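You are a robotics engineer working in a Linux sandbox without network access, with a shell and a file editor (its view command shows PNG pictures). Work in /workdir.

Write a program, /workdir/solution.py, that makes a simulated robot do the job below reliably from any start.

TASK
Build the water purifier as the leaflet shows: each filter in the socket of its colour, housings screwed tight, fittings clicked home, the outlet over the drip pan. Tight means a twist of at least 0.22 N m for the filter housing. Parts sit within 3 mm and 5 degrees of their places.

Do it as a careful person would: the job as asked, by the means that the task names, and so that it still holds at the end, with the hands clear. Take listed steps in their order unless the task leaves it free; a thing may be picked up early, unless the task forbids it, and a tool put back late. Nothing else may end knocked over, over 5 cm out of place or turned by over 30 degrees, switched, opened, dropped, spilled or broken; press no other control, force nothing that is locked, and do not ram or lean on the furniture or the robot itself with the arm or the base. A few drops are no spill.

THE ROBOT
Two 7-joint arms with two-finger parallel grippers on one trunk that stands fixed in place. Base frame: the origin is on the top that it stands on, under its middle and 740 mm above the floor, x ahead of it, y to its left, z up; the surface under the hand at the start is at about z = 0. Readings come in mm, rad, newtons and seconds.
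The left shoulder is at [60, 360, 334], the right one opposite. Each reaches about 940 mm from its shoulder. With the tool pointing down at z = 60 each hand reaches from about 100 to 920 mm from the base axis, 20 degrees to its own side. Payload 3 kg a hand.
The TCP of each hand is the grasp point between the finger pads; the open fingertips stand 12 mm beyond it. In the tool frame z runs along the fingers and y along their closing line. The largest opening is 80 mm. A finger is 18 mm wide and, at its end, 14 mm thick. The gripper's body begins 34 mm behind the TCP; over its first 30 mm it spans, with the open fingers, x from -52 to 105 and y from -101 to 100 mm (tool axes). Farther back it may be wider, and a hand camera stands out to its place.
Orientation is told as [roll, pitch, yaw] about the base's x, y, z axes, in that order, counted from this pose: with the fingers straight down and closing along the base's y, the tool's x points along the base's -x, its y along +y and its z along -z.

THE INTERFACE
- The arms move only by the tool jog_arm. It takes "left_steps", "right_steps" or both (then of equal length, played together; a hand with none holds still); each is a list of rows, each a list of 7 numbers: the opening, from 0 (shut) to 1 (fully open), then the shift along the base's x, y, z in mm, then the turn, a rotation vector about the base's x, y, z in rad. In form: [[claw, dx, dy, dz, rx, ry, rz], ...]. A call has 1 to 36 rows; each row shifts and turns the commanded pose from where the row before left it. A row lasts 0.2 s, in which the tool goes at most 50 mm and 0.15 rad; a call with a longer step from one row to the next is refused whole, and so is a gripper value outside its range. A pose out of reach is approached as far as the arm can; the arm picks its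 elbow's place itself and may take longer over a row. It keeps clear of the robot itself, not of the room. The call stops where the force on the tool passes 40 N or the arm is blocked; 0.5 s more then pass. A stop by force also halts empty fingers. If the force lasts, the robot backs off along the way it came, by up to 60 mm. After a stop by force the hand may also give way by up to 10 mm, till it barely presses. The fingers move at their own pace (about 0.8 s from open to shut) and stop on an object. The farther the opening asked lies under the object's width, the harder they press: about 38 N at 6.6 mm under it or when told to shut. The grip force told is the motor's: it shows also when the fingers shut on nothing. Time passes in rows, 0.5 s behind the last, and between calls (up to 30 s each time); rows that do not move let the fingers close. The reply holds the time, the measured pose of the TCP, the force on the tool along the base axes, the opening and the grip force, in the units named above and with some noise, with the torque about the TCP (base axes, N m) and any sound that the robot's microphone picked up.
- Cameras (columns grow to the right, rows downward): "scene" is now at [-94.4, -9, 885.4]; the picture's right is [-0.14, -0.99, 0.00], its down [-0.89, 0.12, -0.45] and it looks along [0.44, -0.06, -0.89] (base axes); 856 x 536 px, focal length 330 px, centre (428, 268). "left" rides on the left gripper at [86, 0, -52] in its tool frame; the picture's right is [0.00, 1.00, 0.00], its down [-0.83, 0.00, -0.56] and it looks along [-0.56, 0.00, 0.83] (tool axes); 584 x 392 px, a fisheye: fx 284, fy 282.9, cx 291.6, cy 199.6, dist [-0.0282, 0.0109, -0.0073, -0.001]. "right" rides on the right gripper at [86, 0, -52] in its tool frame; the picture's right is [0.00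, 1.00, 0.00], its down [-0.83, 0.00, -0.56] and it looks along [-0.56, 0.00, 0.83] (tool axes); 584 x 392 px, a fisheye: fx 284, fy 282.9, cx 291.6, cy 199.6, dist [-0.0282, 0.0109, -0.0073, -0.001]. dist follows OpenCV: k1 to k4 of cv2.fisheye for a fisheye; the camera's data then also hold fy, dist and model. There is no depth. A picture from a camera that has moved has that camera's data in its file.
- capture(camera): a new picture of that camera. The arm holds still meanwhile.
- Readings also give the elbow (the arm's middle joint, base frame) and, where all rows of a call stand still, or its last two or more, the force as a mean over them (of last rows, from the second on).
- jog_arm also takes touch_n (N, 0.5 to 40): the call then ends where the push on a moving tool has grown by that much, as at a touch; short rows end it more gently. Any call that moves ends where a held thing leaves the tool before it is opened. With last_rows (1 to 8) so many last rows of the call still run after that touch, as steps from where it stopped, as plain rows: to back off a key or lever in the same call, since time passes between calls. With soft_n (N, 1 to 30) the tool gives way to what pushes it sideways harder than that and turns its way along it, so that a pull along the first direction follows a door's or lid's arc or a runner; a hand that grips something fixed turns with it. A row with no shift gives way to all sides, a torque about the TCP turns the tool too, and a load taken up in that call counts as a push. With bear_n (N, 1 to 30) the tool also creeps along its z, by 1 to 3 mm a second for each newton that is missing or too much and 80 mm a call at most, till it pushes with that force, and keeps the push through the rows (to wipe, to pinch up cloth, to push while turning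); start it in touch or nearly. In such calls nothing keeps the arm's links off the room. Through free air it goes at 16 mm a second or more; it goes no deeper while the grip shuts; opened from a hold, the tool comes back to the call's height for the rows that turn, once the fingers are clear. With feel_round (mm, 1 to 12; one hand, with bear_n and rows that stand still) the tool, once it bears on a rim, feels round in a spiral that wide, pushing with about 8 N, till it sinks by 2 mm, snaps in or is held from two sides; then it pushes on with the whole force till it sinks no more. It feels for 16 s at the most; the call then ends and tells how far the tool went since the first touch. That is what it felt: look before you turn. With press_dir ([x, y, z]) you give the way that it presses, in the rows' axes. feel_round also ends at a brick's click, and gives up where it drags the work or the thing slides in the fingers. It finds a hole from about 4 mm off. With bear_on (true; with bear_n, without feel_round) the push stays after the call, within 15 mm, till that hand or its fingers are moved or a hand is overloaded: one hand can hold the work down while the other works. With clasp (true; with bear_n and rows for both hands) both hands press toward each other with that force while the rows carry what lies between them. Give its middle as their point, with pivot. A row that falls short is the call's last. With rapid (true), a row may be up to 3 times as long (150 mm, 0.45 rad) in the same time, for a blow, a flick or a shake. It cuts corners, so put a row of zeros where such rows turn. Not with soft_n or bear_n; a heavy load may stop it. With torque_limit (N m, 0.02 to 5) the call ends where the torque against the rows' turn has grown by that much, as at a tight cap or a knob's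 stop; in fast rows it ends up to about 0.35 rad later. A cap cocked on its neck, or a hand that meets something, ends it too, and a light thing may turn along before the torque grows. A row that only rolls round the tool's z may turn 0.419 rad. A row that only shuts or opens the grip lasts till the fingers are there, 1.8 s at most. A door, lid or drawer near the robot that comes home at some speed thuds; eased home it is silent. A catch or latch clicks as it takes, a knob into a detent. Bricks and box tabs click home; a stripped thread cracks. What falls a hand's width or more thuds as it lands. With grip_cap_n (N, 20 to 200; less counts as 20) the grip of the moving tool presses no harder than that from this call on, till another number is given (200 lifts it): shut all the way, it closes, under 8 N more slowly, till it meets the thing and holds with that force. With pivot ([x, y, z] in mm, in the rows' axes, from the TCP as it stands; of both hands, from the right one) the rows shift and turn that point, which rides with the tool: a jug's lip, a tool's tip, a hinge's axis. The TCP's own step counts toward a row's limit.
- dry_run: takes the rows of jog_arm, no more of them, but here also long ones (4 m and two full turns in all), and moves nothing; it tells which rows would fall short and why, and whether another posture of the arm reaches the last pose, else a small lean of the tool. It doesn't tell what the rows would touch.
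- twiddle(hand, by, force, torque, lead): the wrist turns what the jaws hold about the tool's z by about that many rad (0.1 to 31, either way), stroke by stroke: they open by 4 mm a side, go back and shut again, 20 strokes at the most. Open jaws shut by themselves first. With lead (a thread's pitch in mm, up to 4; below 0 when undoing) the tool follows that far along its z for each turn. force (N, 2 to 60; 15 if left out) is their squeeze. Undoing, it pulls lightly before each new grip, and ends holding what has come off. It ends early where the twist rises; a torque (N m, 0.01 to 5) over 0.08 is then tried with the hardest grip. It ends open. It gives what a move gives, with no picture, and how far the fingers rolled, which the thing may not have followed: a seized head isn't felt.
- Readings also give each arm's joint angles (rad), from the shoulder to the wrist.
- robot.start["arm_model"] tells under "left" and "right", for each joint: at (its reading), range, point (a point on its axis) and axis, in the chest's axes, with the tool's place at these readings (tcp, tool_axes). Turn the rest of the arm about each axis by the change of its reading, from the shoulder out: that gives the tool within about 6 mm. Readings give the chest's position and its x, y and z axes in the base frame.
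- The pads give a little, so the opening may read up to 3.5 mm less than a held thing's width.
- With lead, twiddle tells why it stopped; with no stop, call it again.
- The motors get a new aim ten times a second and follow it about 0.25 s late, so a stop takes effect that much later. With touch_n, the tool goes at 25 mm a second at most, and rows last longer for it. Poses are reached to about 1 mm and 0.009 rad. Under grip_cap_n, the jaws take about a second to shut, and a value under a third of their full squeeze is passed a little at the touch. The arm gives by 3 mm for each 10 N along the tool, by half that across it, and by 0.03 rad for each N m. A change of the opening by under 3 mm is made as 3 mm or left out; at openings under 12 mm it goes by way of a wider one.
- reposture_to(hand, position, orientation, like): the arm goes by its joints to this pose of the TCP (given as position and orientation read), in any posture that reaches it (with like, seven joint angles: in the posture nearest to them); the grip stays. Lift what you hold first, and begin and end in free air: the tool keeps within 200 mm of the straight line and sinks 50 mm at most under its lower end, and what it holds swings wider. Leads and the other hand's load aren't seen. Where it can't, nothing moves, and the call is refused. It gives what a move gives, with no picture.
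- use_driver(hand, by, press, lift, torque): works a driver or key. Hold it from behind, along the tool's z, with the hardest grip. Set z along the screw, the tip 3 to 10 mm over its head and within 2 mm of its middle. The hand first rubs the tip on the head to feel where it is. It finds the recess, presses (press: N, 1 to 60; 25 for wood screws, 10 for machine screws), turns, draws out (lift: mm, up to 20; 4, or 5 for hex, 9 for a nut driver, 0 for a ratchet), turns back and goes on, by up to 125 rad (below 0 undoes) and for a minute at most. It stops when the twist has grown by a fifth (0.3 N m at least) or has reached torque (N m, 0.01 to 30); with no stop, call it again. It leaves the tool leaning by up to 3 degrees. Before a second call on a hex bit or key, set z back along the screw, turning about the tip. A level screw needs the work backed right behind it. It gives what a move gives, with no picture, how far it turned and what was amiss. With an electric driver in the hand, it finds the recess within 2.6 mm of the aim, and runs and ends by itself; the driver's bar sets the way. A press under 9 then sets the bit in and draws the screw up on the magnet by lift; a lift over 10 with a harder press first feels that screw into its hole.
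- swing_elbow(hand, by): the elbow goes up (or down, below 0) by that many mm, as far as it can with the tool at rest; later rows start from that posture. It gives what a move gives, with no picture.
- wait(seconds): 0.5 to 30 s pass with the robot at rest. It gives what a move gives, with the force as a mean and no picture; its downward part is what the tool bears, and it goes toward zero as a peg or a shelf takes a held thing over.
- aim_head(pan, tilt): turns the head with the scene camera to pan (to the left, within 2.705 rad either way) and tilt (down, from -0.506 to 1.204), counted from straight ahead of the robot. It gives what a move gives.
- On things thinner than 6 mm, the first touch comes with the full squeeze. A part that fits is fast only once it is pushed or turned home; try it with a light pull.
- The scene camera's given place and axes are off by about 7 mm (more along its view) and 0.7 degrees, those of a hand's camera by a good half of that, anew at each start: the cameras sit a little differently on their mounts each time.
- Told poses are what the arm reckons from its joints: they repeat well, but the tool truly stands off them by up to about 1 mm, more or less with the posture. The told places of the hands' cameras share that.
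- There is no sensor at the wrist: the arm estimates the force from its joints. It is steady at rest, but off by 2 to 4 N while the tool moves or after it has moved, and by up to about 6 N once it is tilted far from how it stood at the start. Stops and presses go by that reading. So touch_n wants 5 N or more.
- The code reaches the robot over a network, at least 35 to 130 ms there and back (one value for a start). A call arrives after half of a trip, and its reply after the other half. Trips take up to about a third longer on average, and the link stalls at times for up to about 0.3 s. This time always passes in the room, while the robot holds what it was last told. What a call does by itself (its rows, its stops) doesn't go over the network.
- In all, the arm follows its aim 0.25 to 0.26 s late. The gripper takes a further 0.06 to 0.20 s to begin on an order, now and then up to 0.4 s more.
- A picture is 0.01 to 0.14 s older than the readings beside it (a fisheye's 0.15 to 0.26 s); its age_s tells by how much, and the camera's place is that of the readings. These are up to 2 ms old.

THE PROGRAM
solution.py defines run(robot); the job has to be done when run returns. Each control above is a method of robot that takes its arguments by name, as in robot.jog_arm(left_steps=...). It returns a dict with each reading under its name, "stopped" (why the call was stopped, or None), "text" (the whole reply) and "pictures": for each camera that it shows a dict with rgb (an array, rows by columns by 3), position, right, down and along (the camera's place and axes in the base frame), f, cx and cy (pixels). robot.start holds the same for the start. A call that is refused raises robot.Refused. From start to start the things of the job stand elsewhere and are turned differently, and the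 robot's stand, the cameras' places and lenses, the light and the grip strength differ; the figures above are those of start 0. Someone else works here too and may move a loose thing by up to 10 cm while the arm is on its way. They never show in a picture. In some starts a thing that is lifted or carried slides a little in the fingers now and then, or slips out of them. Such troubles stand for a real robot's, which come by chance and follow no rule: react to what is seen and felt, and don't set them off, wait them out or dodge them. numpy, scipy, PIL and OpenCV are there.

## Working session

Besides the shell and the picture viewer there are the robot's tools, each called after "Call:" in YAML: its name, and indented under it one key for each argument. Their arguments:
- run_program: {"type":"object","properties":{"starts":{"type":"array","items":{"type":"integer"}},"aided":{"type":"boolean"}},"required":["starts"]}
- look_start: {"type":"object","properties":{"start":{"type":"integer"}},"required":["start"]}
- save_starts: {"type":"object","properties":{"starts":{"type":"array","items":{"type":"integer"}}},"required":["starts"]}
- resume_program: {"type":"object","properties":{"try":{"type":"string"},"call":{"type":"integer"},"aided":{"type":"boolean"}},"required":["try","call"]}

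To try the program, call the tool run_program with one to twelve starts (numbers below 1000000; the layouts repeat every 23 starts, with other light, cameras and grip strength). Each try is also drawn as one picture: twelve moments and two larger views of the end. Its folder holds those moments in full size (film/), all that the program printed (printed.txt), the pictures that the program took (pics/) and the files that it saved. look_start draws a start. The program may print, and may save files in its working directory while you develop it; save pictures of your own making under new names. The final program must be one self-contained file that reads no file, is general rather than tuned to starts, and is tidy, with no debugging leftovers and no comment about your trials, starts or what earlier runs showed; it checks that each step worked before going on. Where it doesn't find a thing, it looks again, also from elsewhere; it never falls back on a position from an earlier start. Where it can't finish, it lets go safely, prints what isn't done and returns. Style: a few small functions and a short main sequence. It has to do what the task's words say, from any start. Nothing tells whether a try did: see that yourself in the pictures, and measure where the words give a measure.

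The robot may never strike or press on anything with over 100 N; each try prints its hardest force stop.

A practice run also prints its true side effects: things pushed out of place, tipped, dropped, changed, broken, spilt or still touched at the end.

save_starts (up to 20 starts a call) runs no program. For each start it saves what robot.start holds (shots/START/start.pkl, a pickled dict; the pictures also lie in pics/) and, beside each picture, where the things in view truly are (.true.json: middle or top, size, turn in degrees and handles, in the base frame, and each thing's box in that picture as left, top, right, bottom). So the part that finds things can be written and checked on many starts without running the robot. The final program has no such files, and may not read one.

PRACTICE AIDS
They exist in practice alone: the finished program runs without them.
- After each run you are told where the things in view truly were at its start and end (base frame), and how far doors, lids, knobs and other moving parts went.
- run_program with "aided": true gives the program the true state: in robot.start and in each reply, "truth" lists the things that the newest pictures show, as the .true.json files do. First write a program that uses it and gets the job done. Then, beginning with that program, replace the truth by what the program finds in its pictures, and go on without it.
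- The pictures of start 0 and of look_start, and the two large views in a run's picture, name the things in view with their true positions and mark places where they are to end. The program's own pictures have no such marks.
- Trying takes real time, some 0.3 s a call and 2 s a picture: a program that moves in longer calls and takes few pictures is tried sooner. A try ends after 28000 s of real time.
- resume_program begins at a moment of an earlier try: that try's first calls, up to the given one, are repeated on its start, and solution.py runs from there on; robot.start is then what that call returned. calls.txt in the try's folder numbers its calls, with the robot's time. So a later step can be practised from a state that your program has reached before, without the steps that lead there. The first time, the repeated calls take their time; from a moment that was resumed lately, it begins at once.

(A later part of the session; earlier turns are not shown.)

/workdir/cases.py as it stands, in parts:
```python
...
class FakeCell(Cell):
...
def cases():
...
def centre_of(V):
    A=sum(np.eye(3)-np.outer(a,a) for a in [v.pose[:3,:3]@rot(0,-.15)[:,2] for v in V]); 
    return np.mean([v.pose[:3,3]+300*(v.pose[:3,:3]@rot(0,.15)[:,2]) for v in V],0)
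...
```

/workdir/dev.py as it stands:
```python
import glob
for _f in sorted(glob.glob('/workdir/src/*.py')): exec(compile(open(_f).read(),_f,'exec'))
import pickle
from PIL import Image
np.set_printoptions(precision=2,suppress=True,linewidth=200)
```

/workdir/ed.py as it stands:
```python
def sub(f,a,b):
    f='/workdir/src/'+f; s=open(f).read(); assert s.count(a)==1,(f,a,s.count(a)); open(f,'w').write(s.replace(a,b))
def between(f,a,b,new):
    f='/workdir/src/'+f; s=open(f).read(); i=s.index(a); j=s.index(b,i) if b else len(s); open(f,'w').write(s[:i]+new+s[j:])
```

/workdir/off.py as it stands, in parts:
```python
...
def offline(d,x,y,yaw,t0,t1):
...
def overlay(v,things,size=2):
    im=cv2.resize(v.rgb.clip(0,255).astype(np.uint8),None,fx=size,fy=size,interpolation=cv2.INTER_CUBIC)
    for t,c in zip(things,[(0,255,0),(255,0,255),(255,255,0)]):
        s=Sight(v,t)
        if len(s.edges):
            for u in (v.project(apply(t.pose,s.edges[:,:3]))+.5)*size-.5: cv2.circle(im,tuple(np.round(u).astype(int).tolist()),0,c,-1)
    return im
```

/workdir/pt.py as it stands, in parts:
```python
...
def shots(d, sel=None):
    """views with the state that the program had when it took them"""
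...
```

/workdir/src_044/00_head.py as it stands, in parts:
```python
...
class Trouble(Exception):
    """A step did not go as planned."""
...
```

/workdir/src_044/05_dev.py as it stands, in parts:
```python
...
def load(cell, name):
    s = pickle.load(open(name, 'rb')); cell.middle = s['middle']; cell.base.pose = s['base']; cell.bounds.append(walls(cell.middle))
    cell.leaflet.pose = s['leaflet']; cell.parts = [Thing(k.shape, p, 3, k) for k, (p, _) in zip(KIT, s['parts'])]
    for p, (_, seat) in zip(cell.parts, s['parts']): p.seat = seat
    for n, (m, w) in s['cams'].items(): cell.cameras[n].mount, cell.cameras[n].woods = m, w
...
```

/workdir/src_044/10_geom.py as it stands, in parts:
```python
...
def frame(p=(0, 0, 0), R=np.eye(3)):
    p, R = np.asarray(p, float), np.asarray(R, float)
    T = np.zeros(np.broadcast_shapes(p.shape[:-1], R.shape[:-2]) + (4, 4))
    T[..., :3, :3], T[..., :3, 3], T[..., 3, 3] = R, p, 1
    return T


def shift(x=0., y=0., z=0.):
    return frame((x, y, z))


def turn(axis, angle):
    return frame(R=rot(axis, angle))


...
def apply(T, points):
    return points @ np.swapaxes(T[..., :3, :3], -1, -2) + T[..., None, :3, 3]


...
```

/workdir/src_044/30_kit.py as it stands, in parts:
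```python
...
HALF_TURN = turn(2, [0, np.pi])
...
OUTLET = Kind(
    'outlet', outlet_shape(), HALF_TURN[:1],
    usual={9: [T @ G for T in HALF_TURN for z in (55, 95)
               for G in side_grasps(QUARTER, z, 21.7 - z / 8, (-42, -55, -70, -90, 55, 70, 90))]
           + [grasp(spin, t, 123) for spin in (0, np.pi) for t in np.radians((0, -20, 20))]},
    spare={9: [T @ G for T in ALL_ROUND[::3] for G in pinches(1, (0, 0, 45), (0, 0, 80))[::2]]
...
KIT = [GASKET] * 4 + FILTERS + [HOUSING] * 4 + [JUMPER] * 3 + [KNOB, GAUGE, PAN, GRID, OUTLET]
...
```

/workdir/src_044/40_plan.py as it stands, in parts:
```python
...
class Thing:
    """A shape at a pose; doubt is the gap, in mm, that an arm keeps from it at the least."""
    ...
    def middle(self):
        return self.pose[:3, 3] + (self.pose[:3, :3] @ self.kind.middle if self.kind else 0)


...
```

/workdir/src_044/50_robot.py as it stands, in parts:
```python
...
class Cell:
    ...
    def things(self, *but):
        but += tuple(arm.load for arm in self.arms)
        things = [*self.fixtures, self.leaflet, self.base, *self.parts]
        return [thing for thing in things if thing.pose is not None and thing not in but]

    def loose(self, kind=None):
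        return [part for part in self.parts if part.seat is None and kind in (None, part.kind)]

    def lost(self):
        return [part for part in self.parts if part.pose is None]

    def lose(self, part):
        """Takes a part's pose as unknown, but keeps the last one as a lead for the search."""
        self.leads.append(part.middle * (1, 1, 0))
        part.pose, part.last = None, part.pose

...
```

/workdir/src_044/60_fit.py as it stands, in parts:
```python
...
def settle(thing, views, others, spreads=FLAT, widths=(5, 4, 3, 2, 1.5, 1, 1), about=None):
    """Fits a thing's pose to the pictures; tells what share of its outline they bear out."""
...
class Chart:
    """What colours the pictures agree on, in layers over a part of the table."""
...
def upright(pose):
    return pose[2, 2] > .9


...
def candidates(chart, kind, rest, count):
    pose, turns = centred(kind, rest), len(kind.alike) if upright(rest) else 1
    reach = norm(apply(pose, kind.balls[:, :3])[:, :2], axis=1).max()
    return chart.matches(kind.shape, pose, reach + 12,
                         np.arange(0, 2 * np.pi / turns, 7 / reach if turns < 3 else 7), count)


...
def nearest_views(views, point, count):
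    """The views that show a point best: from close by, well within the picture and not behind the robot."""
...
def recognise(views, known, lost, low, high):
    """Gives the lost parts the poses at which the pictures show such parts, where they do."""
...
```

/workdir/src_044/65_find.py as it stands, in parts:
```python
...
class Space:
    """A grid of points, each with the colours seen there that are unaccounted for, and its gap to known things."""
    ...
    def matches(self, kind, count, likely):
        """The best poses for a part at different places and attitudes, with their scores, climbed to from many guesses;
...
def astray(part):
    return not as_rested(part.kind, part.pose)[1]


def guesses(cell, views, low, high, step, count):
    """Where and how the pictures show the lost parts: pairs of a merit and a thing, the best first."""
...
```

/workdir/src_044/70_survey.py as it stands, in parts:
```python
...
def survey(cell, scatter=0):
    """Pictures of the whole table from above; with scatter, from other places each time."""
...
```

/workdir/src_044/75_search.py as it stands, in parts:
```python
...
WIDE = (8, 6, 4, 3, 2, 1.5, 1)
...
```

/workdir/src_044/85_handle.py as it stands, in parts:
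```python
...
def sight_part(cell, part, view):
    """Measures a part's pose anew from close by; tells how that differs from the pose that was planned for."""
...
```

```bash
cd /workdir; cat > t94.py <<'E'
from off import *
from multiprocessing import Pool
cell,V=offline('runs/045_start211',328,245,-89.6,1590,1700)
P=np.load('P211.npy'); W=[V[t] for t in (1646,1657,1667,1671)]
part=cell.loose(OUTLET)[0]; part.last=shift(-1.3,-.7)@P@turn(2,np.radians(25)); 
place=apply(part.last,OUTLET.middle[None])[0]*(1,1,0); print(place)
def job(k):
    f=guesses(cell,W,place[:2]-120,place[:2]+120,3,20)
    return ' | '.join('%.2f %s %d'%(m,np.round(q.info,2),norm(q.pose-P)<4) for m,q in f[:3])
with Pool(2) as p:
    for o in p.imap(job,range(8)): print(o)
L=cell.lost(); recognise(W,cell.things(),L,place[:2]-120,place[:2]+120); print(None if part.pose is None else p6(part.pose))
E
time python3 t94.py; head -20 meas.py; ls t*.py | tr '\n' ' '
```

```text
base [329.08 245.66   0.07  -0.    -0.05 -89.24] [array([ 0.74,  0.15, -2.89,  0.  , -0.05,  0.  ]), array([-0.23,  2.36, 12.23, -0.21, -0.01, -0.44])] [0.96 0.95 0.96 0.96 1.   0.99 0.97 0.96 0.95 0.99 0.91 0.98 0.91 0.68]
leaflet [0.73 0.73 0.26 0.73 0.36 0.73]
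[ 390.53 -108.69    0.  ]
0.58 [0.36 0.4 ] 0 | 0.52 [0.21 0.42] 0 | 0.42 [0.05 0.39] 1
0.71 [0.39 0.52] 1 | 0.53 [0.23 0.42] 0 | 0.48 [0.2  0.38] 1
0.82 [0.39 0.63] 1 | 0.51 [0.18 0.42] 0 | 0.50 [0.19 0.41] 0
0.79 [0.33 0.63] 1 | 0.52 [0.2  0.42] 0 | 0.51 [0.17 0.42] 0
0.81 [0.37 0.62] 1 | 0.52 [0.18 0.43] 0 | 0.52 [0.19 0.42] 0
0.80 [0.34 0.63] 1 | 0.53 [0.2  0.43] 1 | 0.52 [0.2  0.42] 0
0.72 [0.39 0.52] 1 | 0.53 [0.24 0.42] 0 | 0.51 [0.18 0.42] 0
0.55 [0.28 0.41] 1 | 0.51 [0.18 0.42] 0 | 0.45 [0.14 0.38] 1
[379.75 -81.85   0.53  -0.06  -0.01 -90.02]
"""meas.py rundir x y yaw ... : offsets of jumpers, knob, gauge, outlet from their seats in the try's last pictures"""
import sys,json,glob
from dev import *
def pics(d):
    return sorted((f for f in glob.glob(d+'/pics/*.png') if 'scene' not in f),key=lambda f:int(f.split('/')[-1].split('_')[0]))
def view(f,cams):
    j=json.load(open(f[:-4]+'.json')); j['rgb']=np.array(Image.open(f).convert('RGB'))
    for k in ('position','right','down','along'): j[k]=np.array(j[k])
    tool=frame(j['position'],Rotation.from_matrix(np.array([j[k] for k in ('right','down','along')]).T).as_matrix())@inv(EYE)
    return View(j,cams[f.split('_')[-1][:-4]],carry(tool,np.vstack([hand_balls(24),hand_balls(60)])))
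A=sys.argv[1:]
for d,x,y,yaw in zip(A[::4],A[1::4],A[2::4],A[3::4]):
    cams={s:Camera() for s in MIRROR}; F=pics(d); [view(f,cams) for f in F[:12]]
    V=[view(f,cams) for f in F[-14:]]
    B=Thing(BASE,shift(float(x),float(y))@turn(2,np.radians(float(yaw))),0)
    steps=leaflet_steps(SEATS); V=[v for v in V if norm(v.pose[:2,3]-B.middle[:2])<330]
    parts=lambda:[Thing(s.kind.shape,B.pose@s.seat,1,s.kind) for s in steps]
    for w,slack in (((7,6,5,4,3),.01),((3,2,2,1.5),.3),((1.5,1,1),.5)):
        U=[(B,(.5,.5,.1,.0005,.0005,.006),frame(B.middle))]+[(cams[s],(4,4,6,.008,.008,.008),None) for s in MIRROR]+[(v,np.repeat([slack,slack/500],3),None) for v in V]
        fit([Sight(v,B,parts()) for v in V],U,w)
t1.py t10.py t11.py t12.py t13.py t14.py t15.py t16.py t17.py t18.py t19.py t2.py t20.py t21.py t22.py t22b.py t23.py t24.py t3.py t30.py t31.py t32.py t33.py t34.py t35.py t36.py t37.py t38.py t39.py t4.py t40.py t41.py t42.py t43.py t44.py t45.py t46.py t47.py t48.py t5.py t50.py t51.py t52.py t53.py t54.py t55.py t56.py t6.py t60.py t61.py t62.py t63.py t64.py t65.py t66.py t67.py t68.py t69.py t7.py t70.py t71.py t72.py t73.py t74.py t75.py t76.py t77.py t78.py t79.py t8.py t80.py t81.py t82.py t83.py t84.py t85.py t86.py t87.py t88.py t89.py t9.py t90.py t91.py t92.py t93.py t94.py 
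real	0m38.405s
user	1m3.726s
sys	0m0.328s
```

```bash
cd /workdir; grep -l "guesses(" t*.py | while read f; do echo "=== $f"; head -c 900 $f; echo; done | head -150; ls; cat dev.py
```

```text
=== t53.py
from cases import *
import sys,time
C=pickle.load(open('tmp/cases.pkl','rb'))
for n in map(int,sys.argv[1:]):
    d,t,i,ks=C[n]; V=list(shots(d,ks)); cell=FakeCell(d,V[-1]); c=centre_of(V); t0=time.time()
    for p in cell.lost():
        if p is not cell.parts[i]: p.pose=shift(3000)
    G=guesses(cell,V,c[:2]-170,c[:2]+170,3.5,20); adopt(cell,G[0][1]); t1=time.time()
    part=cell.parts[i]; kind=part.kind; start=pickups(cell,part,spare=True); t2=time.time()
    res=np.array([releases(kind, inv(grasp), width)[1].min() if np.isfinite(start.costs[:, k]).any() else 0 for k, (width, grasp) in enumerate(zip(kind.widths, kind.grasps))])
    costs=start.costs+12*res; h=np.unravel_index(costs.argmin(),costs.shape); t3=time.time()
    print(n,'pick %.1f all %.1f res %.0f'%(start.costs.min(),costs.min(),np.degrees(res[h[1]])),h,kind.widths[h[1]],end=' ')
    if np.isfinite(costs.min()):
        ar
=== t54.py
from cases import *
import sys,time
C=pickle.load(open('tmp/cases.pkl','rb'))
for n in map(int,sys.argv[1:]):
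    d,t,i,ks=C[n]; V=list(shots(d,ks)); cell=FakeCell(d,V[-1]); c=centre_of(V); t0=time.time()
    for p in cell.lost():
        if p is not cell.parts[i]: p.pose=shift(3000)
    recheck(cell,V)
    for p in cell.lost():
        if p is not cell.parts[i]: print('stale',p.kind.name); p.pose=shift(3000)
    G=guesses(cell,V,c[:2]-170,c[:2]+170,3.5,20); adopt(cell,G[0][1])
    pickle.dump((d,ks,i,[(p.pose,p.seat) for p in cell.parts]),open(f'tmp/found{n}.pkl','wb'))

=== t73.py
from t70 import *
import sys
d='runs/035_start34'
groups={}
for v in shots(d,lambda r:1440<r['reading']['time']<2400 and r['tag'][:1]==['close']): groups.setdefault(v.tag,[]).append(v)
out=[]
for tag,V in groups.items():
    cell=state(d,V[-1].k); place=np.array([357,145,0.])
    f=guesses(cell,V,place[:2]-120,place[:2]+120,3,20); print(tag,len(V),V[0].t,[(round(m,2),p6(inv(cell.base.pose)@g.pose).round().tolist()) for m,g in f[:2]],flush=True)
    out.append((V[-1].k,f[0][1].pose))
pickle.dump(out,open('cage.pkl','wb'))

=== t78.py
from t70 import *
d='runs/035_start45'
groups={}
for v in shots(d,lambda r:2440<r['reading']['time']<2560 and r['tag'][:1]==['close']): groups.setdefault(v.tag,[]).append(v)
for tag,V in groups.items():
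    cell=state(d,V[-1].k); place=np.array([271,134,0.]); cell.lost()[0].last=cell.base.pose@PAN_SEAT@shift(1,-1,50)
    f=guesses(cell,V,place[:2]-120,place[:2]+120,3,20); print(tag,[(round(m,2),p6(inv(cell.base.pose@PAN_SEAT)@g.pose).round().tolist()) for m,g in f[:3]],flush=True)

=== t90.py
from off import *
cell,V=offline('runs/045_start211',328,245,-89.6,1590,1900); print(cell.middle,list(V))
W=[V[t] for t in (1646,1657,1667,1671)]
for t in (1618,1646,1657,1667,1671,1698): print(t,V[t].pose[:3,3],V[t].pose[:3,2])
best=[]
for x in range(330,440,12):
  for y in range(-130,-30,12):
    g=Thing(OUTLET.shape[:2],shift(x,y),0); best.append((settle(g,W,[],widths=(5,3,2,1)),g.pose[:2,3]))
c=max(best,key=lambda b:b[0]); print(c); res=[]
for T in ALL_ROUND:
    g=Thing(OUTLET.shape,shift(*c[1])@T,0,OUTLET); res.append((settle(g,W,[],widths=WIDE),g.pose))
print(np.round([r[0] for r in res],2)); s,P=max(res,key=lambda r:r[0]); print(p6(P)); np.save('P211.npy',P)
g=Thing(OUTLET.shape,P,0,OUTLET)
for t in (1618,1646,1657,1667,1671,1698):
    h=Thing(OUTLET.shape,P,0,OUTLET); print(t,'%.2f'%settle(h,[V[t]],cell.things(),widths=WIDE),p6(inv(P)@h.pose))
ims=[overlay(V[t],[g],1) for t in (
=== t93.py
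from off import *
from multiprocessing import Pool
cell,V=offline('runs/045_start211',328,245,-89.6,1590,3300)
P=np.load('P211.npy'); T=list(V)
sets={(380,-82):[1646,1657,1667,1671],(346,192):[1725,1728,1732,1736],(357,263):[1756,1763,1767,1771],(819,31):[1846,1856,1860,1863],(817,424):[1882,1887,1892,1897,1901],
 (356,113):[1919,1922,1926,1935],(330,190):[1979,1984,1992,1999],(331,191):[2046,2048,2053,2060],(330,209):[2079,2087,2091,2095],(309,299):[2114,2117,2121,2125],(309,373):[2139,2142,2153,2166],(275,137):[2248,2250,2254,2258],(326,166):[2345,2349,2355,2360]}
def job(k):
    place=np.array([*k,0.]); W=[V[t] for t in sets[k]]; out=[]
    for m,q in guesses(cell,W,place[:2]-120,place[:2]+120,3,20)[:3]:
        pts=carry(q.pose,OUTLET.balls)[:,:3]
        deep=min(distance(t.shape,t.pose,pts).min() for t in cell.things())
        out.append('%.2f %s astray %d seen %d deep %.1f overl 
=== t94.py
from off import *
from multiprocessing import Pool
cell,V=offline('runs/045_start211',328,245,-89.6,1590,1700)
P=np.load('P211.npy'); W=[V[t] for t in (1646,1657,1667,1671)]
part=cell.loose(OUTLET)[0]; part.last=shift(-1.3,-.7)@P@turn(2,np.radians(25)); 
place=apply(part.last,OUTLET.middle[None])[0]*(1,1,0); print(place)
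def job(k):
    f=guesses(cell,W,place[:2]-120,place[:2]+120,3,20)
    return ' | '.join('%.2f %s %d'%(m,np.round(q.info,2),norm(q.pose-P)<4) for m,q in f[:3])
with Pool(2) as p:
    for o in p.imap(job,range(8)): print(o)
L=cell.lost(); recognise(W,cell.things(),L,place[:2]-120,place[:2]+120); print(None if part.pose is None else p6(part.pose))

P211.npy
__pycache__
build.py
cage.pkl
cases.py
cmp.py
dev.py
dv.py
ed.py
fake.py
final.py
final_044.py
gs.sh
kin.py
last.py
lg.sh
meas.py
meas2.py
mont.py
off.py
old
ortho.py
pics
pk.py
pt.py
r1.txt
r2.txt
runs
seq.py
shots
solution.py
src
src_023
src_025
src_029
src_032
src_034
src_035
src_036
src_038
src_042
src_043
src_044
start0
stub.py
t1.py
t10.py
t11.py
t12.py
t13.py
t14.py
t15.py
t16.py
t17.py
t18.py
t19.py
t2.py
t20.py
t21.py
t22.py
t22b.py
t23.py
t24.py
t3.py
t30.py
t31.py
t32.py
t33.py
t34.py
t35.py
t36.py
t37.py
t38.py
t39.py
t4.py
t40.py
t41.py
t42.py
t43.py
t44.py
t45.py
t46.py
t47.py
t48.py
t5.py
t50.py
t51.py
t52.py
t53.py
t54.py
t55.py
t56.py
t6.py
t60.py
t61.py
t62.py
t63.py
t64.py
t65.py
t66.py
t67.py
t68.py
t69.py
t7.py
t70.py
t71.py
t72.py
t73.py
t74.py
t75.py
t76.py
t77.py
t78.py
t79.py
t8.py
t80.py
t81.py
t82.py
t83.py
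t84.py
t85.py
t86.py
t87.py
t88.py
t89.py
t9.py
t90.py
t91.py
t92.py
t93.py
t94.py
tmp
v
wrap.py
xlib.py
xp.py
import glob
for _f in sorted(glob.glob('/workdir/src/*.py')): exec(compile(open(_f).read(),_f,'exec'))
import pickle
from PIL import Image
np.set_printoptions(precision=2,suppress=True,linewidth=200)
```

```bash
cd /workdir; cat cases.py; cat t70.py; python3 - <<'E'
import pickle
C=pickle.load(open('/workdir/tmp/cases.pkl','rb')); print(len(C)); 
for n,c in enumerate(C): print(n,c)
E
ls tmp | head -80; cat src/75_search.py | sed -n 1,144p | grep -n "dev" ; cat ed.py
```

```text
from pt import *
class FakeCell(Cell):
    def __init__(s,d,v):
        class R: start=v.r['reading']
        Cell.__init__(s,R); load(s,d+'/survey.pkl'); s.base.pose=v.r['base']
        for p,(pose,seat) in zip(s.parts,v.r['parts']): p.pose,p.seat=pose,seat
def cases():
    for d in sorted(glob.glob('runs/03[12]_start*')):
        A=list(shots(d))
        for t in dict.fromkeys(v.tag for v in A):
            if t:
                G=[v for v in A if v.tag==t]; yield d,t,int(t.split()[-1]),G[-3:] if len(G)>4 else G
    for s,t0,t1,kind in ((34,330,360,GASKET),(45,160,205,GASKET),(43,1270,1325,JUMPER),(29,1395,1436,JUMPER),(29,1500,1531,JUMPER),(29,1632,1672,JUMPER)):
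        d=f'runs/029_start{s}'; G=list(shots(d,lambda r:t0<=r['reading']['time']<=t1))[:6]
        yield d,'slip %d'%t0,[i for i,p in enumerate(G[-1].parts) if p.pose is None and p.kind is kind][-1],G[3:]+G[:1]
def centre_of(V):
    A=sum(np.eye(3)-np.outer(a,a) for a in [v.pose[:3,:3]@rot(0,-.15)[:,2] for v in V]); 
    return np.mean([v.pose[:3,3]+300*(v.pose[:3,:3]@rot(0,.15)[:,2]) for v in V],0)
if __name__=='__main__':
    C=[(d,t,i,V) for d,t,i,V in cases()]; pickle.dump([(d,t,i,[v.k for v in V]) for d,t,i,V in C],open('tmp/cases.pkl','wb'))
    for n,(d,t,i,V) in enumerate(C): print(n,d,t,KIT[i].name,len(V),centre_of(V).round())
from pt import *
from xp import restore
import resource,time,dev
class R: pass
def mem(tag): print(tag,resource.getrusage(0).ru_maxrss//1024,'MB %.0fs'%time.process_time(),flush=True)
def state(d,k):
    r=pickle.load(open(d+'/p%03d.pkl'%k,'rb')); rb=R(); rb.start=r['reading']; dev.save=lambda *a:None
    import xp; xp.save=lambda *a:None
    return restore(rb,d,k)
if __name__=='__main__':
    d='runs/034_start34'; mem('start')
    for k in (186,219):
        cell=state(d,k); j=[p for p in cell.parts if p.kind is JUMPER and p.seat is None][0]
        if j.pose is None: continue
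        h=pickups(cell,j,spare=True); c=h.costs.min(0); print(k,p6(inv(cell.base.pose)@j.pose).round(),h.hover,[(int(i),JUMPER.widths[i],round(c[i],1),JUMPER.grasps[i][:3,3].round().tolist()) for i in np.argsort(c)[:5]]); mem('jumper')
    cell=state(d,25); g=cell.loose(GASKET)[0]; pickups(cell,g,spare=True); mem('gasket')
    V=list(shots(d,set(range(2,20)))); cell=state(d,19); cell.lose(cell.parts[0]); cell.lose(cell.parts[9]); print(cell.leads)
    sweep(cell,V,np.zeros(3),2000); mem('sweep')
34
0 ('runs/031_start27', 'drop 0 8', 8, [2, 3, 4, 5])
1 ('runs/031_start27', 'drop 1 1', 1, [7, 8, 9, 10])
2 ('runs/031_start27', 'drop 2 4', 4, [12, 13, 14, 15])
3 ('runs/031_start27', 'drop 3 13', 13, [17, 18, 19, 20])
4 ('runs/031_start27', 'drop 4 19', 19, [22, 23, 24, 25])
5 ('runs/031_start27', 'drop 5 15', 15, [27, 28, 29, 30])
6 ('runs/031_start29', 'drop 0 19', 19, [2, 3, 4, 5])
7 ('runs/031_start29', 'drop 1 11', 11, [11, 12, 13])
8 ('runs/031_start29', 'drop 2 18', 18, [15, 16, 17, 18])
9 ('runs/031_start29', 'drop 3 6', 6, [20, 21, 22, 23])
10 ('runs/031_start29', 'drop 4 1', 1, [25, 26, 27, 28])
11 ('runs/031_start29', 'drop 5 15', 15, [30, 31, 32, 33])
12 ('runs/031_start34', 'drop 1 17', 17, [3, 4, 5, 6])
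13 ('runs/031_start34', 'drop 2 16', 16, [8, 9, 10, 11])
14 ('runs/031_start34', 'drop 3 7', 7, [17, 18, 19])
15 ('runs/031_start34', 'drop 4 3', 3, [21, 22, 23, 24])
16 ('runs/031_start43', 'drop 0 10', 10, [5, 6, 7])
17 ('runs/031_start43', 'drop 1 5', 5, [11, 12, 13])
18 ('runs/031_start43', 'drop 2 1', 1, [15, 16, 17, 18])
19 ('runs/031_start43', 'drop 3 16', 16, [20, 21, 22, 23])
20 ('runs/031_start43', 'drop 5 12', 12, [26, 27, 28, 29])
21 ('runs/032_start27', 'drop 0 14', 14, [2, 3, 4, 5])
22 ('runs/032_start27', 'drop 1 16', 16, [7, 8, 9, 10])
23 ('runs/032_start27', 'drop 2 12', 12, [12, 13, 14, 15])
24 ('runs/032_start27', 'drop 3 19', 19, [17, 18, 19, 20])
25 ('runs/032_start27', 'drop 4 17', 17, [22, 23, 24, 25])
26 ('runs/032_start27', 'drop 5 13', 13, [27, 28, 29, 30])
27 ('runs/032_start27', 'drop 6 15', 15, [32, 33, 34, 35])
28 ('runs/029_start34', 'slip 330', 3, [47, 48, 49, 44])
29 ('runs/029_start45', 'slip 160', 0, [27, 28, 29, 24])
30 ('runs/029_start43', 'slip 1270', 14, [87, 88, 89, 84])
31 ('runs/029_start29', 'slip 1395', 14, [99, 100, 101, 96])
32 ('runs/029_start29', 'slip 1500', 14, [113, 114, 115, 110])
33 ('runs/029_start29', 'slip 1632', 14, [133, 134, 135, 130])
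a.txt
b.txt
cases.pkl
found0.pkl
found1.pkl
found10.pkl
found11.pkl
found12.pkl
found13.pkl
found14.pkl
found15.pkl
found16.pkl
found17.pkl
found18.pkl
found19.pkl
found2.pkl
found20.pkl
found21.pkl
found22.pkl
found23.pkl
found24.pkl
found25.pkl
found26.pkl
found27.pkl
found28.pkl
found29.pkl
found3.pkl
found30.pkl
found31.pkl
found32.pkl
found33.pkl
found4.pkl
found5.pkl
found6.pkl
found7.pkl
found8.pkl
found9.pkl
found_0.pkl
found_1.pkl
found_10.pkl
found_11.pkl
found_12.pkl
found_13.pkl
found_14.pkl
found_15.pkl
found_16.pkl
found_17.pkl
found_18.pkl
found_19.pkl
found_2.pkl
found_20.pkl
found_21.pkl
found_22.pkl
found_23.pkl
found_24.pkl
found_25.pkl
found_26.pkl
found_27.pkl
found_28.pkl
found_29.pkl
found_3.pkl
found_30.pkl
found_31.pkl
found_32.pkl
found_33.pkl
found_4.pkl
found_5.pkl
found_6.pkl
found_7.pkl
found_8.pkl
found_9.pkl
l1.pkl
l2.pkl
p001.pkl
p002.pkl
p003.pkl
p004.pkl
p005.pkl
p006.pkl
p007.pkl
def sub(f,a,b):
    f='/workdir/src/'+f; s=open(f).read(); assert s.count(a)==1,(f,a,s.count(a)); open(f,'w').write(s.replace(a,b))
def between(f,a,b,new):
    f='/workdir/src/'+f; s=open(f).read(); i=s.index(a); j=s.index(b,i) if b else len(s); open(f,'w').write(s[:i]+new+s[j:])
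```

```bash
cd /workdir; cat pt.py; grep -n "def guesses" -A24 src/65_find.py src/70_survey.py src/75_search.py | cut -d- -f3- | head -40; grep -n "def sight_part" -A16 src/85_handle.py; ls runs | head -100 | tr '\n' ' '; ls runs/031_start27 | head
```

```text
from dv import *
def at(d, times):
    """views nearest before the given times"""
    s=pickle.load(open(d+'/state.pkl','rb')); cams={n:Camera() for n in('left','right','scene')}
    for n,(m,w) in s['cams'].items(): cams[n].mount,cams[n].woods=m,w
    F=sorted(glob.glob(d+'/p[0-9]*.pkl'))
    idx=d+'/times.json'
    if not os.path.exists(idx): json.dump([pickle.load(open(f,'rb'))['reading']['time'] for f in F],open(idx,'w'))
    T=np.array(json.load(open(idx))); V=[]
    for t in times:
        k=np.flatnonzero(T<=t+.6)[-1]; r=pickle.load(open(F[k],'rb'))
        v=View(r['reply']['pictures'][r['name']],cams[r['name']],r['balls']); v.r=r; v.name=r['name']; v.truth=r['reply'].get('truth'); v.k=k+1; v.t=T[k]
        if v.name!='scene': v.tool=frame(r['reading'][v.name+'_position'],Rotation.from_euler('xyz',r['reading'][v.name+'_orientation']).as_matrix())@DOWN
        V.append(v)
    return V,s
def show(V,cols=3,crop=None,scale=1):
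    ims=[]
    for v in V:
        im=u8(v.rgb,1.2)
        if crop: im=im[crop[1]:crop[3],crop[0]:crop[2]]
        im=cv2.resize(im,None,fx=scale,fy=scale,interpolation=cv2.INTER_CUBIC if scale>1 else cv2.INTER_AREA).copy()
        cv2.putText(im,'%d t%.0f'%(v.k,v.t),(4,14),0,.5,(255,255,0),1); ims.append(im)
    tile(ims,cols)

def shots(d, sel=None):
    """views with the state that the program had when it took them"""
    for k,f in enumerate(sorted(glob.glob(d+'/p[0-9]*.pkl')),1):
        if sel is not None and not callable(sel) and k not in sel: continue
        r=pickle.load(open(f,'rb'))
        if callable(sel) and not sel(r): continue
        cam=Camera(); cam.mount,cam.woods=r['cams'][r['name']]
        v=View(r['reply']['pictures'][r['name']],cam,r['balls']); v.r=r; v.name=r['name']; v.truth=r['reply'].get('truth'); v.k=k; v.t=r['reading']['time']; v.tag=' '.join(r['tag'])
        if v.name!='scene': v.tool=frame(r['reading'][v.name+'_position'],Rotation.from_euler('xyz',r['reading'][v.name+'_orientation']).as_matrix())@DOWN
        v.parts=[Thing(kd.shape,p,3,kd) for kd,(p,_) in zip(KIT,r['parts'])]
        for p,(_,seat) in zip(v.parts,r['parts']): p.seat=seat
        v.base=Thing(BASE,r['base'],1.5); v.load=None
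        if v.name in r['loads']: i,v.held,v.hold=r['loads'][v.name]; v.load=v.parts[i]; v.load.pose=v.tool@v.held
        yield v
src/65_find.py:131:def guesses(cell, views, low, high, step, count):
    """Where and how the pictures show the lost parts: pairs of a merit and a thing, the best first."""
    space, found = Space(cell, views, low, high, step), []
    for kind in {part.kind for part in cell.lost()}:
        fallen = [shift(z=floor - apply(part.last, kind.points)[:, 2].min()) @ part.last
                  for part in cell.lost() if part.kind is kind and part.last is not None for floor in (0, TOP)]
        for score, pose in space.matches(kind, count, fallen):
            guess = Thing(kind.shape, pose, 0, kind)
            shown = nearest_views(views, guess.middle, 4)
            support = settle(guess, shown, cell.things(), FREELY, (6, 4, 3, 2, 1.5, 1, 1))
            if kind is GASKET and guess.pose[2, 2] < 0:
                guess.pose = guess.pose @ shift(z=8) @ turn(0, np.pi)
            if not astray(guess):
                guess.pose = as_rested(kind, guess.pose)[0]
                support = settle(guess, shown, cell.things(), widths=(3, 2, 1.5, 1, 1)) + .05
            guess.info = score, support
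            found.append((.5 * score + support, guess))
    return sorted(found, key=lambda pair: -pair[0])
30:def sight_part(cell, part, view):
31-    """Measures a part's pose anew from close by; tells how that differs from the pose that was planned for."""
32-    before, reverse = part.pose, frame(part.middle) @ HALF_TURN[1] @ frame(-part.middle)
33-    poses = [before] if upright(before) or astray(part) else [before, reverse @ before]
34-    guesses = [Thing(part.shape, pose, 0, part.kind) for pose in poses]
35-    support = [settle(guess, [view], cell.things(part), widths=WIDE) - .08 * k for k, guess in enumerate(guesses)]
36-    if max(support) > .4:
37-        part.pose = guesses[np.argmax(support)].pose
38-    log('  sight', part.kind.name, np.round(support, 2), (part.pose - before)[:3, 3], off(cell, part))
39-    if max(support) <= (.2 if astray(part) else .4) or norm(part.pose[:3, 3] - before[:3, 3]) > 8:
40-        cell.lose(part)
41-        raise Trouble(f'the {part.kind.name} is not where it was')
42-    return part.pose @ inv(before)
43-
44-
45-def take(cell, part, hold, start):
46-    """Looks at a part from above, grips it and lifts it; returns the arm."""
002_start1 004_start0 005_start0 006_start0 007_start0 008_start0 009_start0 010_start0 011_start0 011_start23 011_start46 012_start0 012_start1 012_start10 012_start17 012_start21 012_start4 013_start0 013_start17 013_start4 014_start0 015_start0 016_start0 017_start1 017_start2 017_start3 017_start5 017_start6 017_start7 017_start8 018_start10 018_start11 018_start12 018_start13 018_start14 018_start15 018_start9 019_start16 019_start18 019_start19 019_start20 019_start21 019_start22 020_start2 021_start2 022_start2 023_start0 023_start2 023_start5 024_start0 024_start2 024_start5 025_start27 025_start29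 025_start34 025_start39 025_start43 025_start5 026_start27 026_start29 026_start34 026_start39 026_start43 026_start5 027_start27 027_start29 027_start34 027_start43 028_start27 028_start29 028_start34 028_start43 029_start27 029_start29 029_start32 029_start34 029_start43 029_start45 030_start27 030_start29 030_start34 030_start43 031_start27 031_start29 031_start34 031_start43 032_start27 033_start27 034_start29 034_start34 034_start43 034_start45 034_start47 034_start49 035_start29 035_start34 035_start45 035_start47 035_start54 035_start59 calls.txt
film
film.png
log.txt
p001.pkl
p002.pkl
p003.pkl
p004.pkl
p005.pkl
p006.pkl
```

```bash
cd /workdir; cat > t95.py <<'E'
from off import *
cell,V=offline('runs/045_start211',328,245,-89.6,1590,1700)
P=np.load('P211.npy'); print(cell.middle)
rng=np.random.default_rng(0)
for k in range(14):
    G=shift(*rng.normal(0,1.5,2))@P@turn(2,rng.normal(0,.02)); out=[]
    for w in (WIDE,(3,2,1.5,1,1)):
        g=Thing(OUTLET.shape,G,0,OUTLET); s=settle(g,[V[1607]],cell.things(),widths=w); out.append('%.2f %s'%(s,p6(inv(P)@g.pose)[[0,1,5]]))
    print(p6(inv(P)@G)[[0,1,5]],out)
G=shift(-1.3,-.7)@P@turn(2,np.radians(25))
g=Thing(OUTLET.shape,G,0,OUTLET); print(settle(g,[V[1607]],cell.things(),widths=(1.5,1,1,1)),p6(inv(P)@g.pose))
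a=overlay(V[1607],[g],1.5)
for dy in (15,20,25,30,-15,-20,-25):
    h=Thing(OUTLET.shape,shift(-1.3,-.7)@P@turn(2,np.radians(dy)),0,OUTLET); s2=settle(h,[V[1618]],cell.things(),widths=WIDE); print(dy,'%.2f'%s2,p6(inv(P)@h.pose))
E
python3 t95.py
```

```text
base [329.08 245.66   0.07  -0.    -0.05 -89.24] [array([ 0.74,  0.15, -2.89,  0.  , -0.05,  0.  ]), array([-0.23,  2.36, 12.23, -0.21, -0.01, -0.44])] [0.96 0.95 0.96 0.96 1.   0.99 0.97 0.96 0.95 0.99 0.91 0.98 0.91 0.68]
leaflet [0.73 0.73 0.26 0.73 0.36 0.73]
[363.57 250.71   0.  ]
[0.2  0.19 0.73] ['0.46 [-0.03 -0.74  2.12]', '0.46 [-0.03 -0.76  2.13]']
[0.8  0.16 0.41] ['0.42 [-0.02 -0.75  3.01]', '0.46 [-0.03 -0.76  2.13]']
[-1.43  1.95 -0.81] ['0.46 [-0.03 -0.74  2.12]', '0.44 [-0.03 -0.77  0.89]']
[ 0.94 -1.89  0.05] ['0.46 [-0.03 -0.73  2.1 ]', '0.45 [-0.04 -0.8   0.67]']
[ 0.35 -3.49 -1.43] ['0.46 [-0.03 -0.75  2.12]', '0.43 [-0.03 -0.76 -1.59]']
[ 0.82 -1.09 -0.36] ['0.46 [-0.03 -0.73  2.1 ]', '0.45 [-0.04 -0.8   0.7 ]']
[-1.57  0.61 -0.15] ['0.46 [-0.03 -0.73  2.1 ]', '0.45 [-0.03 -0.78  0.66]']
[0.99 2.05 0.4 ] ['0.38 [-0.03 -0.66  8.48]', '0.46 [-0.03 -0.75  2.12]']
[-0.15  1.35 -0.85] ['0.46 [-0.03 -0.73  2.1 ]', '0.44 [-0.04 -0.77  0.91]']
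[ 0.69 -1.38  0.25] ['0.46 [-0.03 -0.73  2.1 ]', '0.45 [-0.04 -0.79  0.75]']
[ 0.32 -1.51 -0.18] ['0.47 [-0.03 -0.74  2.11]', '0.45 [-0.04 -0.81  0.54]']
[-0.33  0.81  0.41] ['0.46 [-0.03 -0.73  2.1 ]', '0.46 [-0.03 -0.77  1.38]']
[ 0.2  -0.98  0.9 ] ['0.46 [-0.03 -0.73  2.1 ]', '0.44 [-0.04 -0.79  0.9 ]']
[1.88 2.25 1.73] ['0.38 [-0.03 -0.67  8.6 ]', '0.39 [-0.02 -0.71  7.31]']
0.36498685549413795 [-0.04 -0.67 -0.02 -0.    0.   21.21]
15 0.39 [-0.17 -0.69  0.    0.01 -0.01 13.18]
20 0.39 [-0.18 -0.7   0.    0.01 -0.01 13.19]
25 0.38 [-0.12 -0.61  0.    0.01 -0.   13.06]
30 0.38 [ 0.12 -0.36 -0.01  0.01 -0.   31.03]
-15 0.70 [-0.03 -0.41 -0.    0.01 -0.02  0.1 ]
-20 0.48 [ 0.12 -0.3  -0.01  0.01 -0.01 -3.54]
-25 0.38 [  0.34  -0.1   -0.02  -0.01  -0.   -21.71]
```

```bash
cd /workdir; python3 - <<'E'
from ed import *
between('85_handle.py','def sight_part','def take','''def sight_part(cell, part, view):
    """Measures a part's pose anew from close by; tells how that differs from the pose that was planned for."""
    def fitted(pose, widths=WIDE, handicap=0.):
        guess = Thing(part.shape, pose, 0, part.kind)
        return settle(guess, [view], cell.things(part), widths=widths) - handicap, guess.pose

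    before = part.pose
    fits = [fitted(before), fitted(before, (3, 2, 1.5, 1, 1), .02)]
    if not (upright(before) or astray(part)):
        fits.append(fitted(frame(part.middle) @ HALF_TURN[1] @ frame(-part.middle) @ before, handicap=.08))
    support, pose = max(fits, key=lambda pair: pair[0])
    if support > .4:
        part.pose = pose
    log('  sight', part.kind.name, np.round([s for s, _ in fits], 2), (part.pose - before)[:3, 3], off(cell, part))
    if support <= (.2 if astray(part) else .4) or norm(part.pose[:3, 3] - before[:3, 3]) > 8:
        cell.lose(part)
        raise Trouble(f'the {part.kind.name} is not where it was')
    return part.pose @ inv(before)


''')
sub('65_find.py','''    space, found = Space(cell, views, low, high, step), []
''','''    space, chart, found = Space(cell, views, low, high, step), Chart(views, cell.things(), low, high), []
''')
sub('65_find.py','''        for score, pose in space.matches(kind, count, fallen):
''','''        rested = [pose for rest in kind.rests for _, pose in candidates(chart, kind, rest, 2)]
        for score, pose in space.matches(kind, count, fallen + rested):
''')
E
time python3 t94.py
cat > t96.py <<'E'
from cases import *
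import sys,time,dev
from multiprocessing import Pool
C=pickle.load(open('tmp/cases.pkl','rb'))
def job(n):
    d,t,i,ks=C[n]
    if not os.path.exists(d+'/survey.pkl'): return '%d gone'%n
    V=list(shots(d,ks)); cell=FakeCell(d,V[-1]); c=centre_of(V)
    for p in cell.lost():
        if p is not cell.parts[i]: p.pose=shift(3000)
    ref=pickle.load(open(f'tmp/found{n}.pkl','rb'))[3][i][0]; kind=KIT[i]; m=apply(ref,kind.middle[None])[0]; out=[]
    for old in (1,0):
        keep=dev.candidates
        if old: dev.candidates=lambda *a:[]
        G=dev.guesses(cell,V,m[:2]-120,m[:2]+120,3,20); dev.candidates=keep
        g=G[0][1]; out.append('%.2f %s astray %d off %.1f tilt %.0f'%(G[0][0],np.round(g.info,2),astray(g),norm(g.middle-m),np.degrees(np.arccos(np.clip(g.pose[:3,2]@ref[:3,2],-1,1)))))
    return '%d %s: %s || %s'%(n,kind.name,*out)
with Pool(2) as p:
    for o in p.imap(job,range(len(C))): print(o,flush=True)
E
cat dv.py | head -20; time python3 t96.py
```

```text
base [329.08 245.66   0.07  -0.    -0.05 -89.24] [array([ 0.74,  0.15, -2.89,  0.  , -0.05,  0.  ]), array([-0.23,  2.36, 12.23, -0.21, -0.01, -0.44])] [0.96 0.95 0.96 0.96 1.   0.99 0.97 0.96 0.95 0.99 0.91 0.98 0.91 0.68]
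leaflet [0.73 0.73 0.26 0.73 0.36 0.73]
[ 390.53 -108.69    0.  ]
0.83 [0.41 0.63] 1 | 0.44 [0.22 0.33] 0 | 0.42 [0.15 0.35] 1
0.76 [0.27 0.63] 1 | 0.48 [0.1  0.43] 0 | 0.47 [0.14 0.4 ] 0
0.83 [0.41 0.62] 1 | 0.54 [0.25 0.42] 0 | 0.53 [0.2  0.43] 0
0.81 [0.37 0.63] 1 | 0.52 [0.2  0.42] 0 | 0.42 [0.09 0.37] 1
0.80 [0.34 0.63] 1 | 0.54 [0.22 0.43] 0 | 0.53 [0.2  0.43] 0
0.79 [0.37 0.6 ] 1 | 0.43 [0.18 0.34] 1 | 0.43 [0.09 0.38] 1
0.83 [0.41 0.63] 1 | 0.43 [0.13 0.37] 1 | 0.43 [0.24 0.31] 1
0.80 [0.35 0.63] 1 | 0.50 [0.17 0.41] 0 | 0.45 [0.13 0.38] 1
[379.75 -81.85   0.53  -0.06  -0.01 -90.02]
from dev import *
import dev,os
def views(d,sel=None,cams=None):
    cams=cams or {n:Camera() for n in('left','right','scene')}; V=[]
    for f in sorted(glob.glob(d+'/p[0-9]*.pkl'))[sel or slice(None)]:
        r=pickle.load(open(f,'rb')); v=View(r['reply']['pictures'][r['name']],cams[r['name']],r['balls']); v.r=r; v.name=r['name']; v.truth=r['reply'].get('truth'); V.append(v)
    return V
def u8(a,g=1.4): return np.clip(a*g,0,255).astype(np.uint8)
def tile(ims,cols,out='/workdir/v/a.png'):
    h=max(i.shape[0] for i in ims); w=max(i.shape[1] for i in ims)
    ims=[np.pad(i,((0,h-i.shape[0]),(0,w-i.shape[1]),(0,0))) for i in ims]
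    while len(ims)%cols: ims.append(ims[0]*0)
    Image.fromarray(np.vstack([np.hstack(ims[i:i+cols]) for i in range(0,len(ims),cols)])).save(out)
def truths(V):
    out=[]
    for v in V:
        for t in v.truth or []:
            if not any(t['name']==o['name'] and norm(np.subtract(t['centre'],o['centre']))<5 for o in out): out.append(t)
    return out
def overlay(view,things,size=(400,300),others=(),pad=14,whole=False):
0 housing: 0.49 [0.35 0.32] astray 1 off 23.2 tilt 80 || 0.56 [0.33 0.4 ] astray 1 off 1.1 tilt 52
1 gasket: 1.31 [0.69 0.97] astray 1 off 0.0 tilt 0 || 1.31 [0.68 0.97] astray 1 off 0.1 tilt 1
2 sediment filter: 0.48 [0.26 0.35] astray 1 off 0.5 tilt 2 || 0.41 [0.12 0.35] astray 1 off 118.3 tilt 150
3 jumper: 0.57 [0.36 0.39] astray 1 off 0.7 tilt 3 || 0.57 [0.31 0.41] astray 1 off 16.9 tilt 15
4 outlet: 0.55 [0.42 0.34] astray 1 off 117.5 tilt 53 || 0.53 [0.42 0.32] astray 1 off 104.7 tilt 113
5 knob: 1.33 [0.83 0.91] astray 1 off 0.1 tilt 2 || 1.36 [0.94 0.89] astray 0 off 6.4 tilt 26
6 outlet: 0.80 [0.45 0.57] astray 1 off 49.9 tilt 0 || 0.57 [0.48 0.32] astray 0 off 79.5 tilt 66
7 housing: 1.12 [0.6  0.82] astray 0 off 0.0 tilt 0 || 1.16 [0.69 0.82] astray 0 off 0.0 tilt 0
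8 drip grid: 1.18 [0.74 0.81] astray 1 off 2.7 tilt 0 || 1.22 [0.68 0.88] astray 0 off 22.0 tilt 77
9 membrane filter: 1.31 [0.74 0.94] astray 1 off 0.1 tilt 0 || 1.34 [0.8  0.94] astray 1 off 0.3 tilt 0
10 gasket: 1.30 [0.64 0.98] astray 1 off 0.0 tilt 0 || 1.30 [0.64 0.98] astray 1 off 0.0 tilt 0
11 knob: 1.34 [0.78 0.95] astray 1 off 2.1 tilt 2 || 1.35 [0.81 0.95] astray 1 off 1.9 tilt 2
12 drip pan: 1.20 [0.66 0.87] astray 0 off 0.0 tilt 0 || 1.26 [0.78 0.87] astray 0 off 0.0 tilt 0
13 gauge: 0.91 [0.69 0.56] astray 1 off 2.5 tilt 2 || 0.91 [0.7  0.57] astray 1 off 3.1 tilt 2
14 mineral filter: 1.14 [0.34 0.97] astray 0 off 0.9 tilt 15 || 1.14 [0.35 0.97] astray 0 off 0.9 tilt 15
15 gasket: 1.26 [0.51 1.01] astray 0 off 0.0 tilt 0 || 1.30 [0.58 1.01] astray 0 off 0.0 tilt 0
16 housing: 1.08 [0.55 0.81] astray 0 off 0.2 tilt 0 || 1.11 [0.59 0.81] astray 0 off 0.0 tilt 0
17 carbon filter: 0.94 [0.42 0.73] astray 0 off 0.1 tilt 0 || 0.92 [0.39 0.73] astray 0 off 0.1 tilt 0
18 gasket: 1.27 [0.63 0.96] astray 1 off 0.0 tilt 0 || 1.29 [0.66 0.96] astray 1 off 0.0 tilt 0
19 gauge: 1.31 [0.74 0.94] astray 1 off 10.4 tilt 4 || 1.33 [0.77 0.95] astray 1 off 8.5 tilt 8
20 jumper: 1.13 [0.65 0.81] astray 1 off 0.3 tilt 3 || 1.15 [0.77 0.76] astray 1 off 6.5 tilt 55
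21 jumper: 0.68 [0.52 0.42] astray 1 off 10.3 tilt 151 || 0.69 [0.53 0.42] astray 1 off 10.3 tilt 161
22 gauge: 0.81 [0.52 0.55] astray 1 off 0.6 tilt 1 || 0.81 [0.54 0.54] astray 1 off 128.8 tilt 12
23 jumper: 1.27 [0.59 0.97] astray 0 off 0.0 tilt 0 || 1.35 [0.75 0.97] astray 0 off 0.0 tilt 0
24 outlet: 1.01 [0.51 0.76] astray 1 off 1.5 tilt 12 || 0.97 [0.49 0.72] astray 1 off 11.3 tilt 12
25 drip pan: 0.76 [0.54 0.5 ] astray 1 off 60.1 tilt 10 || 0.96 [0.59 0.67] astray 1 off 0.3 tilt 0
26 jumper: 0.86 [0.48 0.62] astray 1 off 7.4 tilt 91 || 0.87 [0.48 0.62] astray 1 off 7.4 tilt 90
27 knob: 1.40 [0.84 0.98] astray 1 off 0.2 tilt 2 || 1.40 [0.83 0.98] astray 1 off 0.2 tilt 2
28 gasket: 1.22 [0.6  0.92] astray 1 off 0.0 tilt 0 || 1.22 [0.61 0.92] astray 1 off 0.0 tilt 0
29 gasket: 1.23 [0.66 0.9 ] astray 1 off 0.0 tilt 0 || 1.24 [0.68 0.9 ] astray 1 off 0.0 tilt 0
30 jumper: 0.79 [0.47 0.55] astray 1 off 1.9 tilt 13 || 0.87 [0.46 0.63] astray 1 off 1.8 tilt 6
31 jumper: 1.20 [0.49 0.95] astray 1 off 0.0 tilt 0 || 1.19 [0.49 0.95] astray 1 off 0.0 tilt 0
32 jumper: 1.32 [0.7  0.97] astray 0 off 0.1 tilt 0 || 1.40 [0.91 0.94] astray 1 off 5.5 tilt 2
33 jumper: 0.71 [0.49 0.46] astray 1 off 0.3 tilt 0 || 0.81 [0.49 0.57] astray 1 off 3.8 tilt 12
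real	0m39.093s
user	1m5.788s
sys	0m0.387s

real	3m21.706s
user	6m31.376s
sys	0m1.550s
```

```bash
cd /workdir; cp src_044/65_find.py src/65_find.py; diff -r src src_044 | head -50; grep -n "def identify" -A14 src/75_search.py
cat > t97.py <<'E'
from cases import *
import sys,time,dev
from multiprocessing import Pool
C=pickle.load(open('tmp/cases.pkl','rb'))
def job(n):
    d,t,i,ks=C[n]
    V=list(shots(d,ks)); cell=FakeCell(d,V[-1]); c=centre_of(V)
    for p in cell.lost():
        if p is not cell.parts[i]: p.pose=shift(3000)
    ref=pickle.load(open(f'tmp/found{n}.pkl','rb'))[3][i][0]; kind=KIT[i]; m=apply(ref,kind.middle[None])[0]
    r=Thing(kind.shape,ref,0,kind); part=cell.parts[i]; ast=astray(r)
    t0=time.time(); recognise(V,cell.things(),cell.lost(),m[:2]-120,m[:2]+120); dt=time.time()-t0
    if part.pose is None: return '%d %s astray %d: none %.1fs'%(n,kind.name,ast,dt)
    g=Thing(kind.shape,part.pose,0,kind); part.pose=None; s=settle(g,nearest_views(V,g.middle,4),cell.things(),widths=(2,1.5,1,1))
    return '%d %s astray %d: support %.2f off %.1f tilt %.0f'%(n,kind.name,ast,s,norm(g.middle-m),np.degrees(np.arccos(np.clip(g.pose[:3,2]@ref[:3,2],-1,1))))
with Pool(2) as p:
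    for o in p.imap(job,range(len(C))): print(o,flush=True)
E
time python3 t97.py
```

```text
diff -r src/85_handle.py src_044/85_handle.py
32,44c32,39
<     def fitted(pose, widths=WIDE, handicap=0.):
<         guess = Thing(part.shape, pose, 0, part.kind)
<         return settle(guess, [view], cell.things(part), widths=widths) - handicap, guess.pose
< 
<     before = part.pose
<     fits = [fitted(before), fitted(before, (3, 2, 1.5, 1, 1), .02)]
<     if not (upright(before) or astray(part)):
<         fits.append(fitted(frame(part.middle) @ HALF_TURN[1] @ frame(-part.middle) @ before, handicap=.08))
<     support, pose = max(fits, key=lambda pair: pair[0])
<     if support > .4:
<         part.pose = pose
<     log('  sight', part.kind.name, np.round([s for s, _ in fits], 2), (part.pose - before)[:3, 3], off(cell, part))
<     if support <= (.2 if astray(part) else .4) or norm(part.pose[:3, 3] - before[:3, 3]) > 8:
---
>     before, reverse = part.pose, frame(part.middle) @ HALF_TURN[1] @ frame(-part.middle)
>     poses = [before] if upright(before) or astray(part) else [before, reverse @ before]
>     guesses = [Thing(part.shape, pose, 0, part.kind) for pose in poses]
>     support = [settle(guess, [view], cell.things(part), widths=WIDE) - .08 * k for k, guess in enumerate(guesses)]
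>     if max(support) > .4:
>         part.pose = guesses[np.argmax(support)].pose
>     log('  sight', part.kind.name, np.round(support, 2), (part.pose - before)[:3, 3], off(cell, part))
>     if max(support) <= (.2 if astray(part) else .4) or norm(part.pose[:3, 3] - before[:3, 3]) > 8:
53:def identify(cell, place):
54-    """Looks closely at a place and takes note of the lost parts that it plainly shows; returns the next best guess."""
55-    TAG[:] = ['close', str(COUNT[0])]
56-    views = look_at(cell, place, 240)
57-    TAG[:] = []
58-    recheck(cell, views)
59-    while cell.lost() and (found := guesses(cell, views, place[:2] - 120, place[:2] + 120, 3, 20)):
60-        log('    guesses', [(g.kind.name, *np.round(g.info, 2).tolist()) for _, g in found[:4]])
61-        if found[0][0] < .85:
62-            return found[:1]
63-        adopt(cell, found[0][1])
64-    return []
65-
66-
67-def refind(cell, part):
0 housing astray 1: none 0.3s
1 gasket astray 1: none 0.2s
2 sediment filter astray 1: none 0.3s
3 jumper astray 1: none 0.3s
4 outlet astray 1: none 2.8s
5 knob astray 1: support 0.84 off 6.4 tilt 26
6 outlet astray 1: none 3.1s
7 housing astray 0: support 0.77 off 0.1 tilt 0
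8 drip grid astray 1: none 0.5s
9 membrane filter astray 1: support 0.89 off 9.9 tilt 5
10 gasket astray 1: none 0.2s
11 knob astray 1: none 0.2s
12 drip pan astray 0: support 0.82 off 0.0 tilt 0
13 gauge astray 1: none 0.4s
14 mineral filter astray 1: none 0.4s
15 gasket astray 0: support 0.96 off 0.0 tilt 0
16 housing astray 0: none 0.8s
17 carbon filter astray 0: support 0.68 off 0.1 tilt 0
18 gasket astray 1: none 0.2s
19 gauge astray 1: support 0.88 off 19.5 tilt 16
20 jumper astray 1: support 0.80 off 9.8 tilt 23
21 jumper astray 1: none 0.2s
22 gauge astray 1: none 0.2s
23 jumper astray 0: support 0.92 off 0.1 tilt 0
24 outlet astray 1: none 3.3s
25 drip pan astray 1: none 1.0s
26 jumper astray 1: none 0.2s
27 knob astray 1: none 0.2s
28 gasket astray 1: none 0.2s
29 gasket astray 1: none 0.3s
30 jumper astray 1: none 0.3s
31 jumper astray 1: support 0.70 off 6.7 tilt 50
32 jumper astray 0: support 0.92 off 0.1 tilt 0
33 jumper astray 1: none 0.2s
real	0m13.675s
user	0m25.064s
sys	0m0.676s
```

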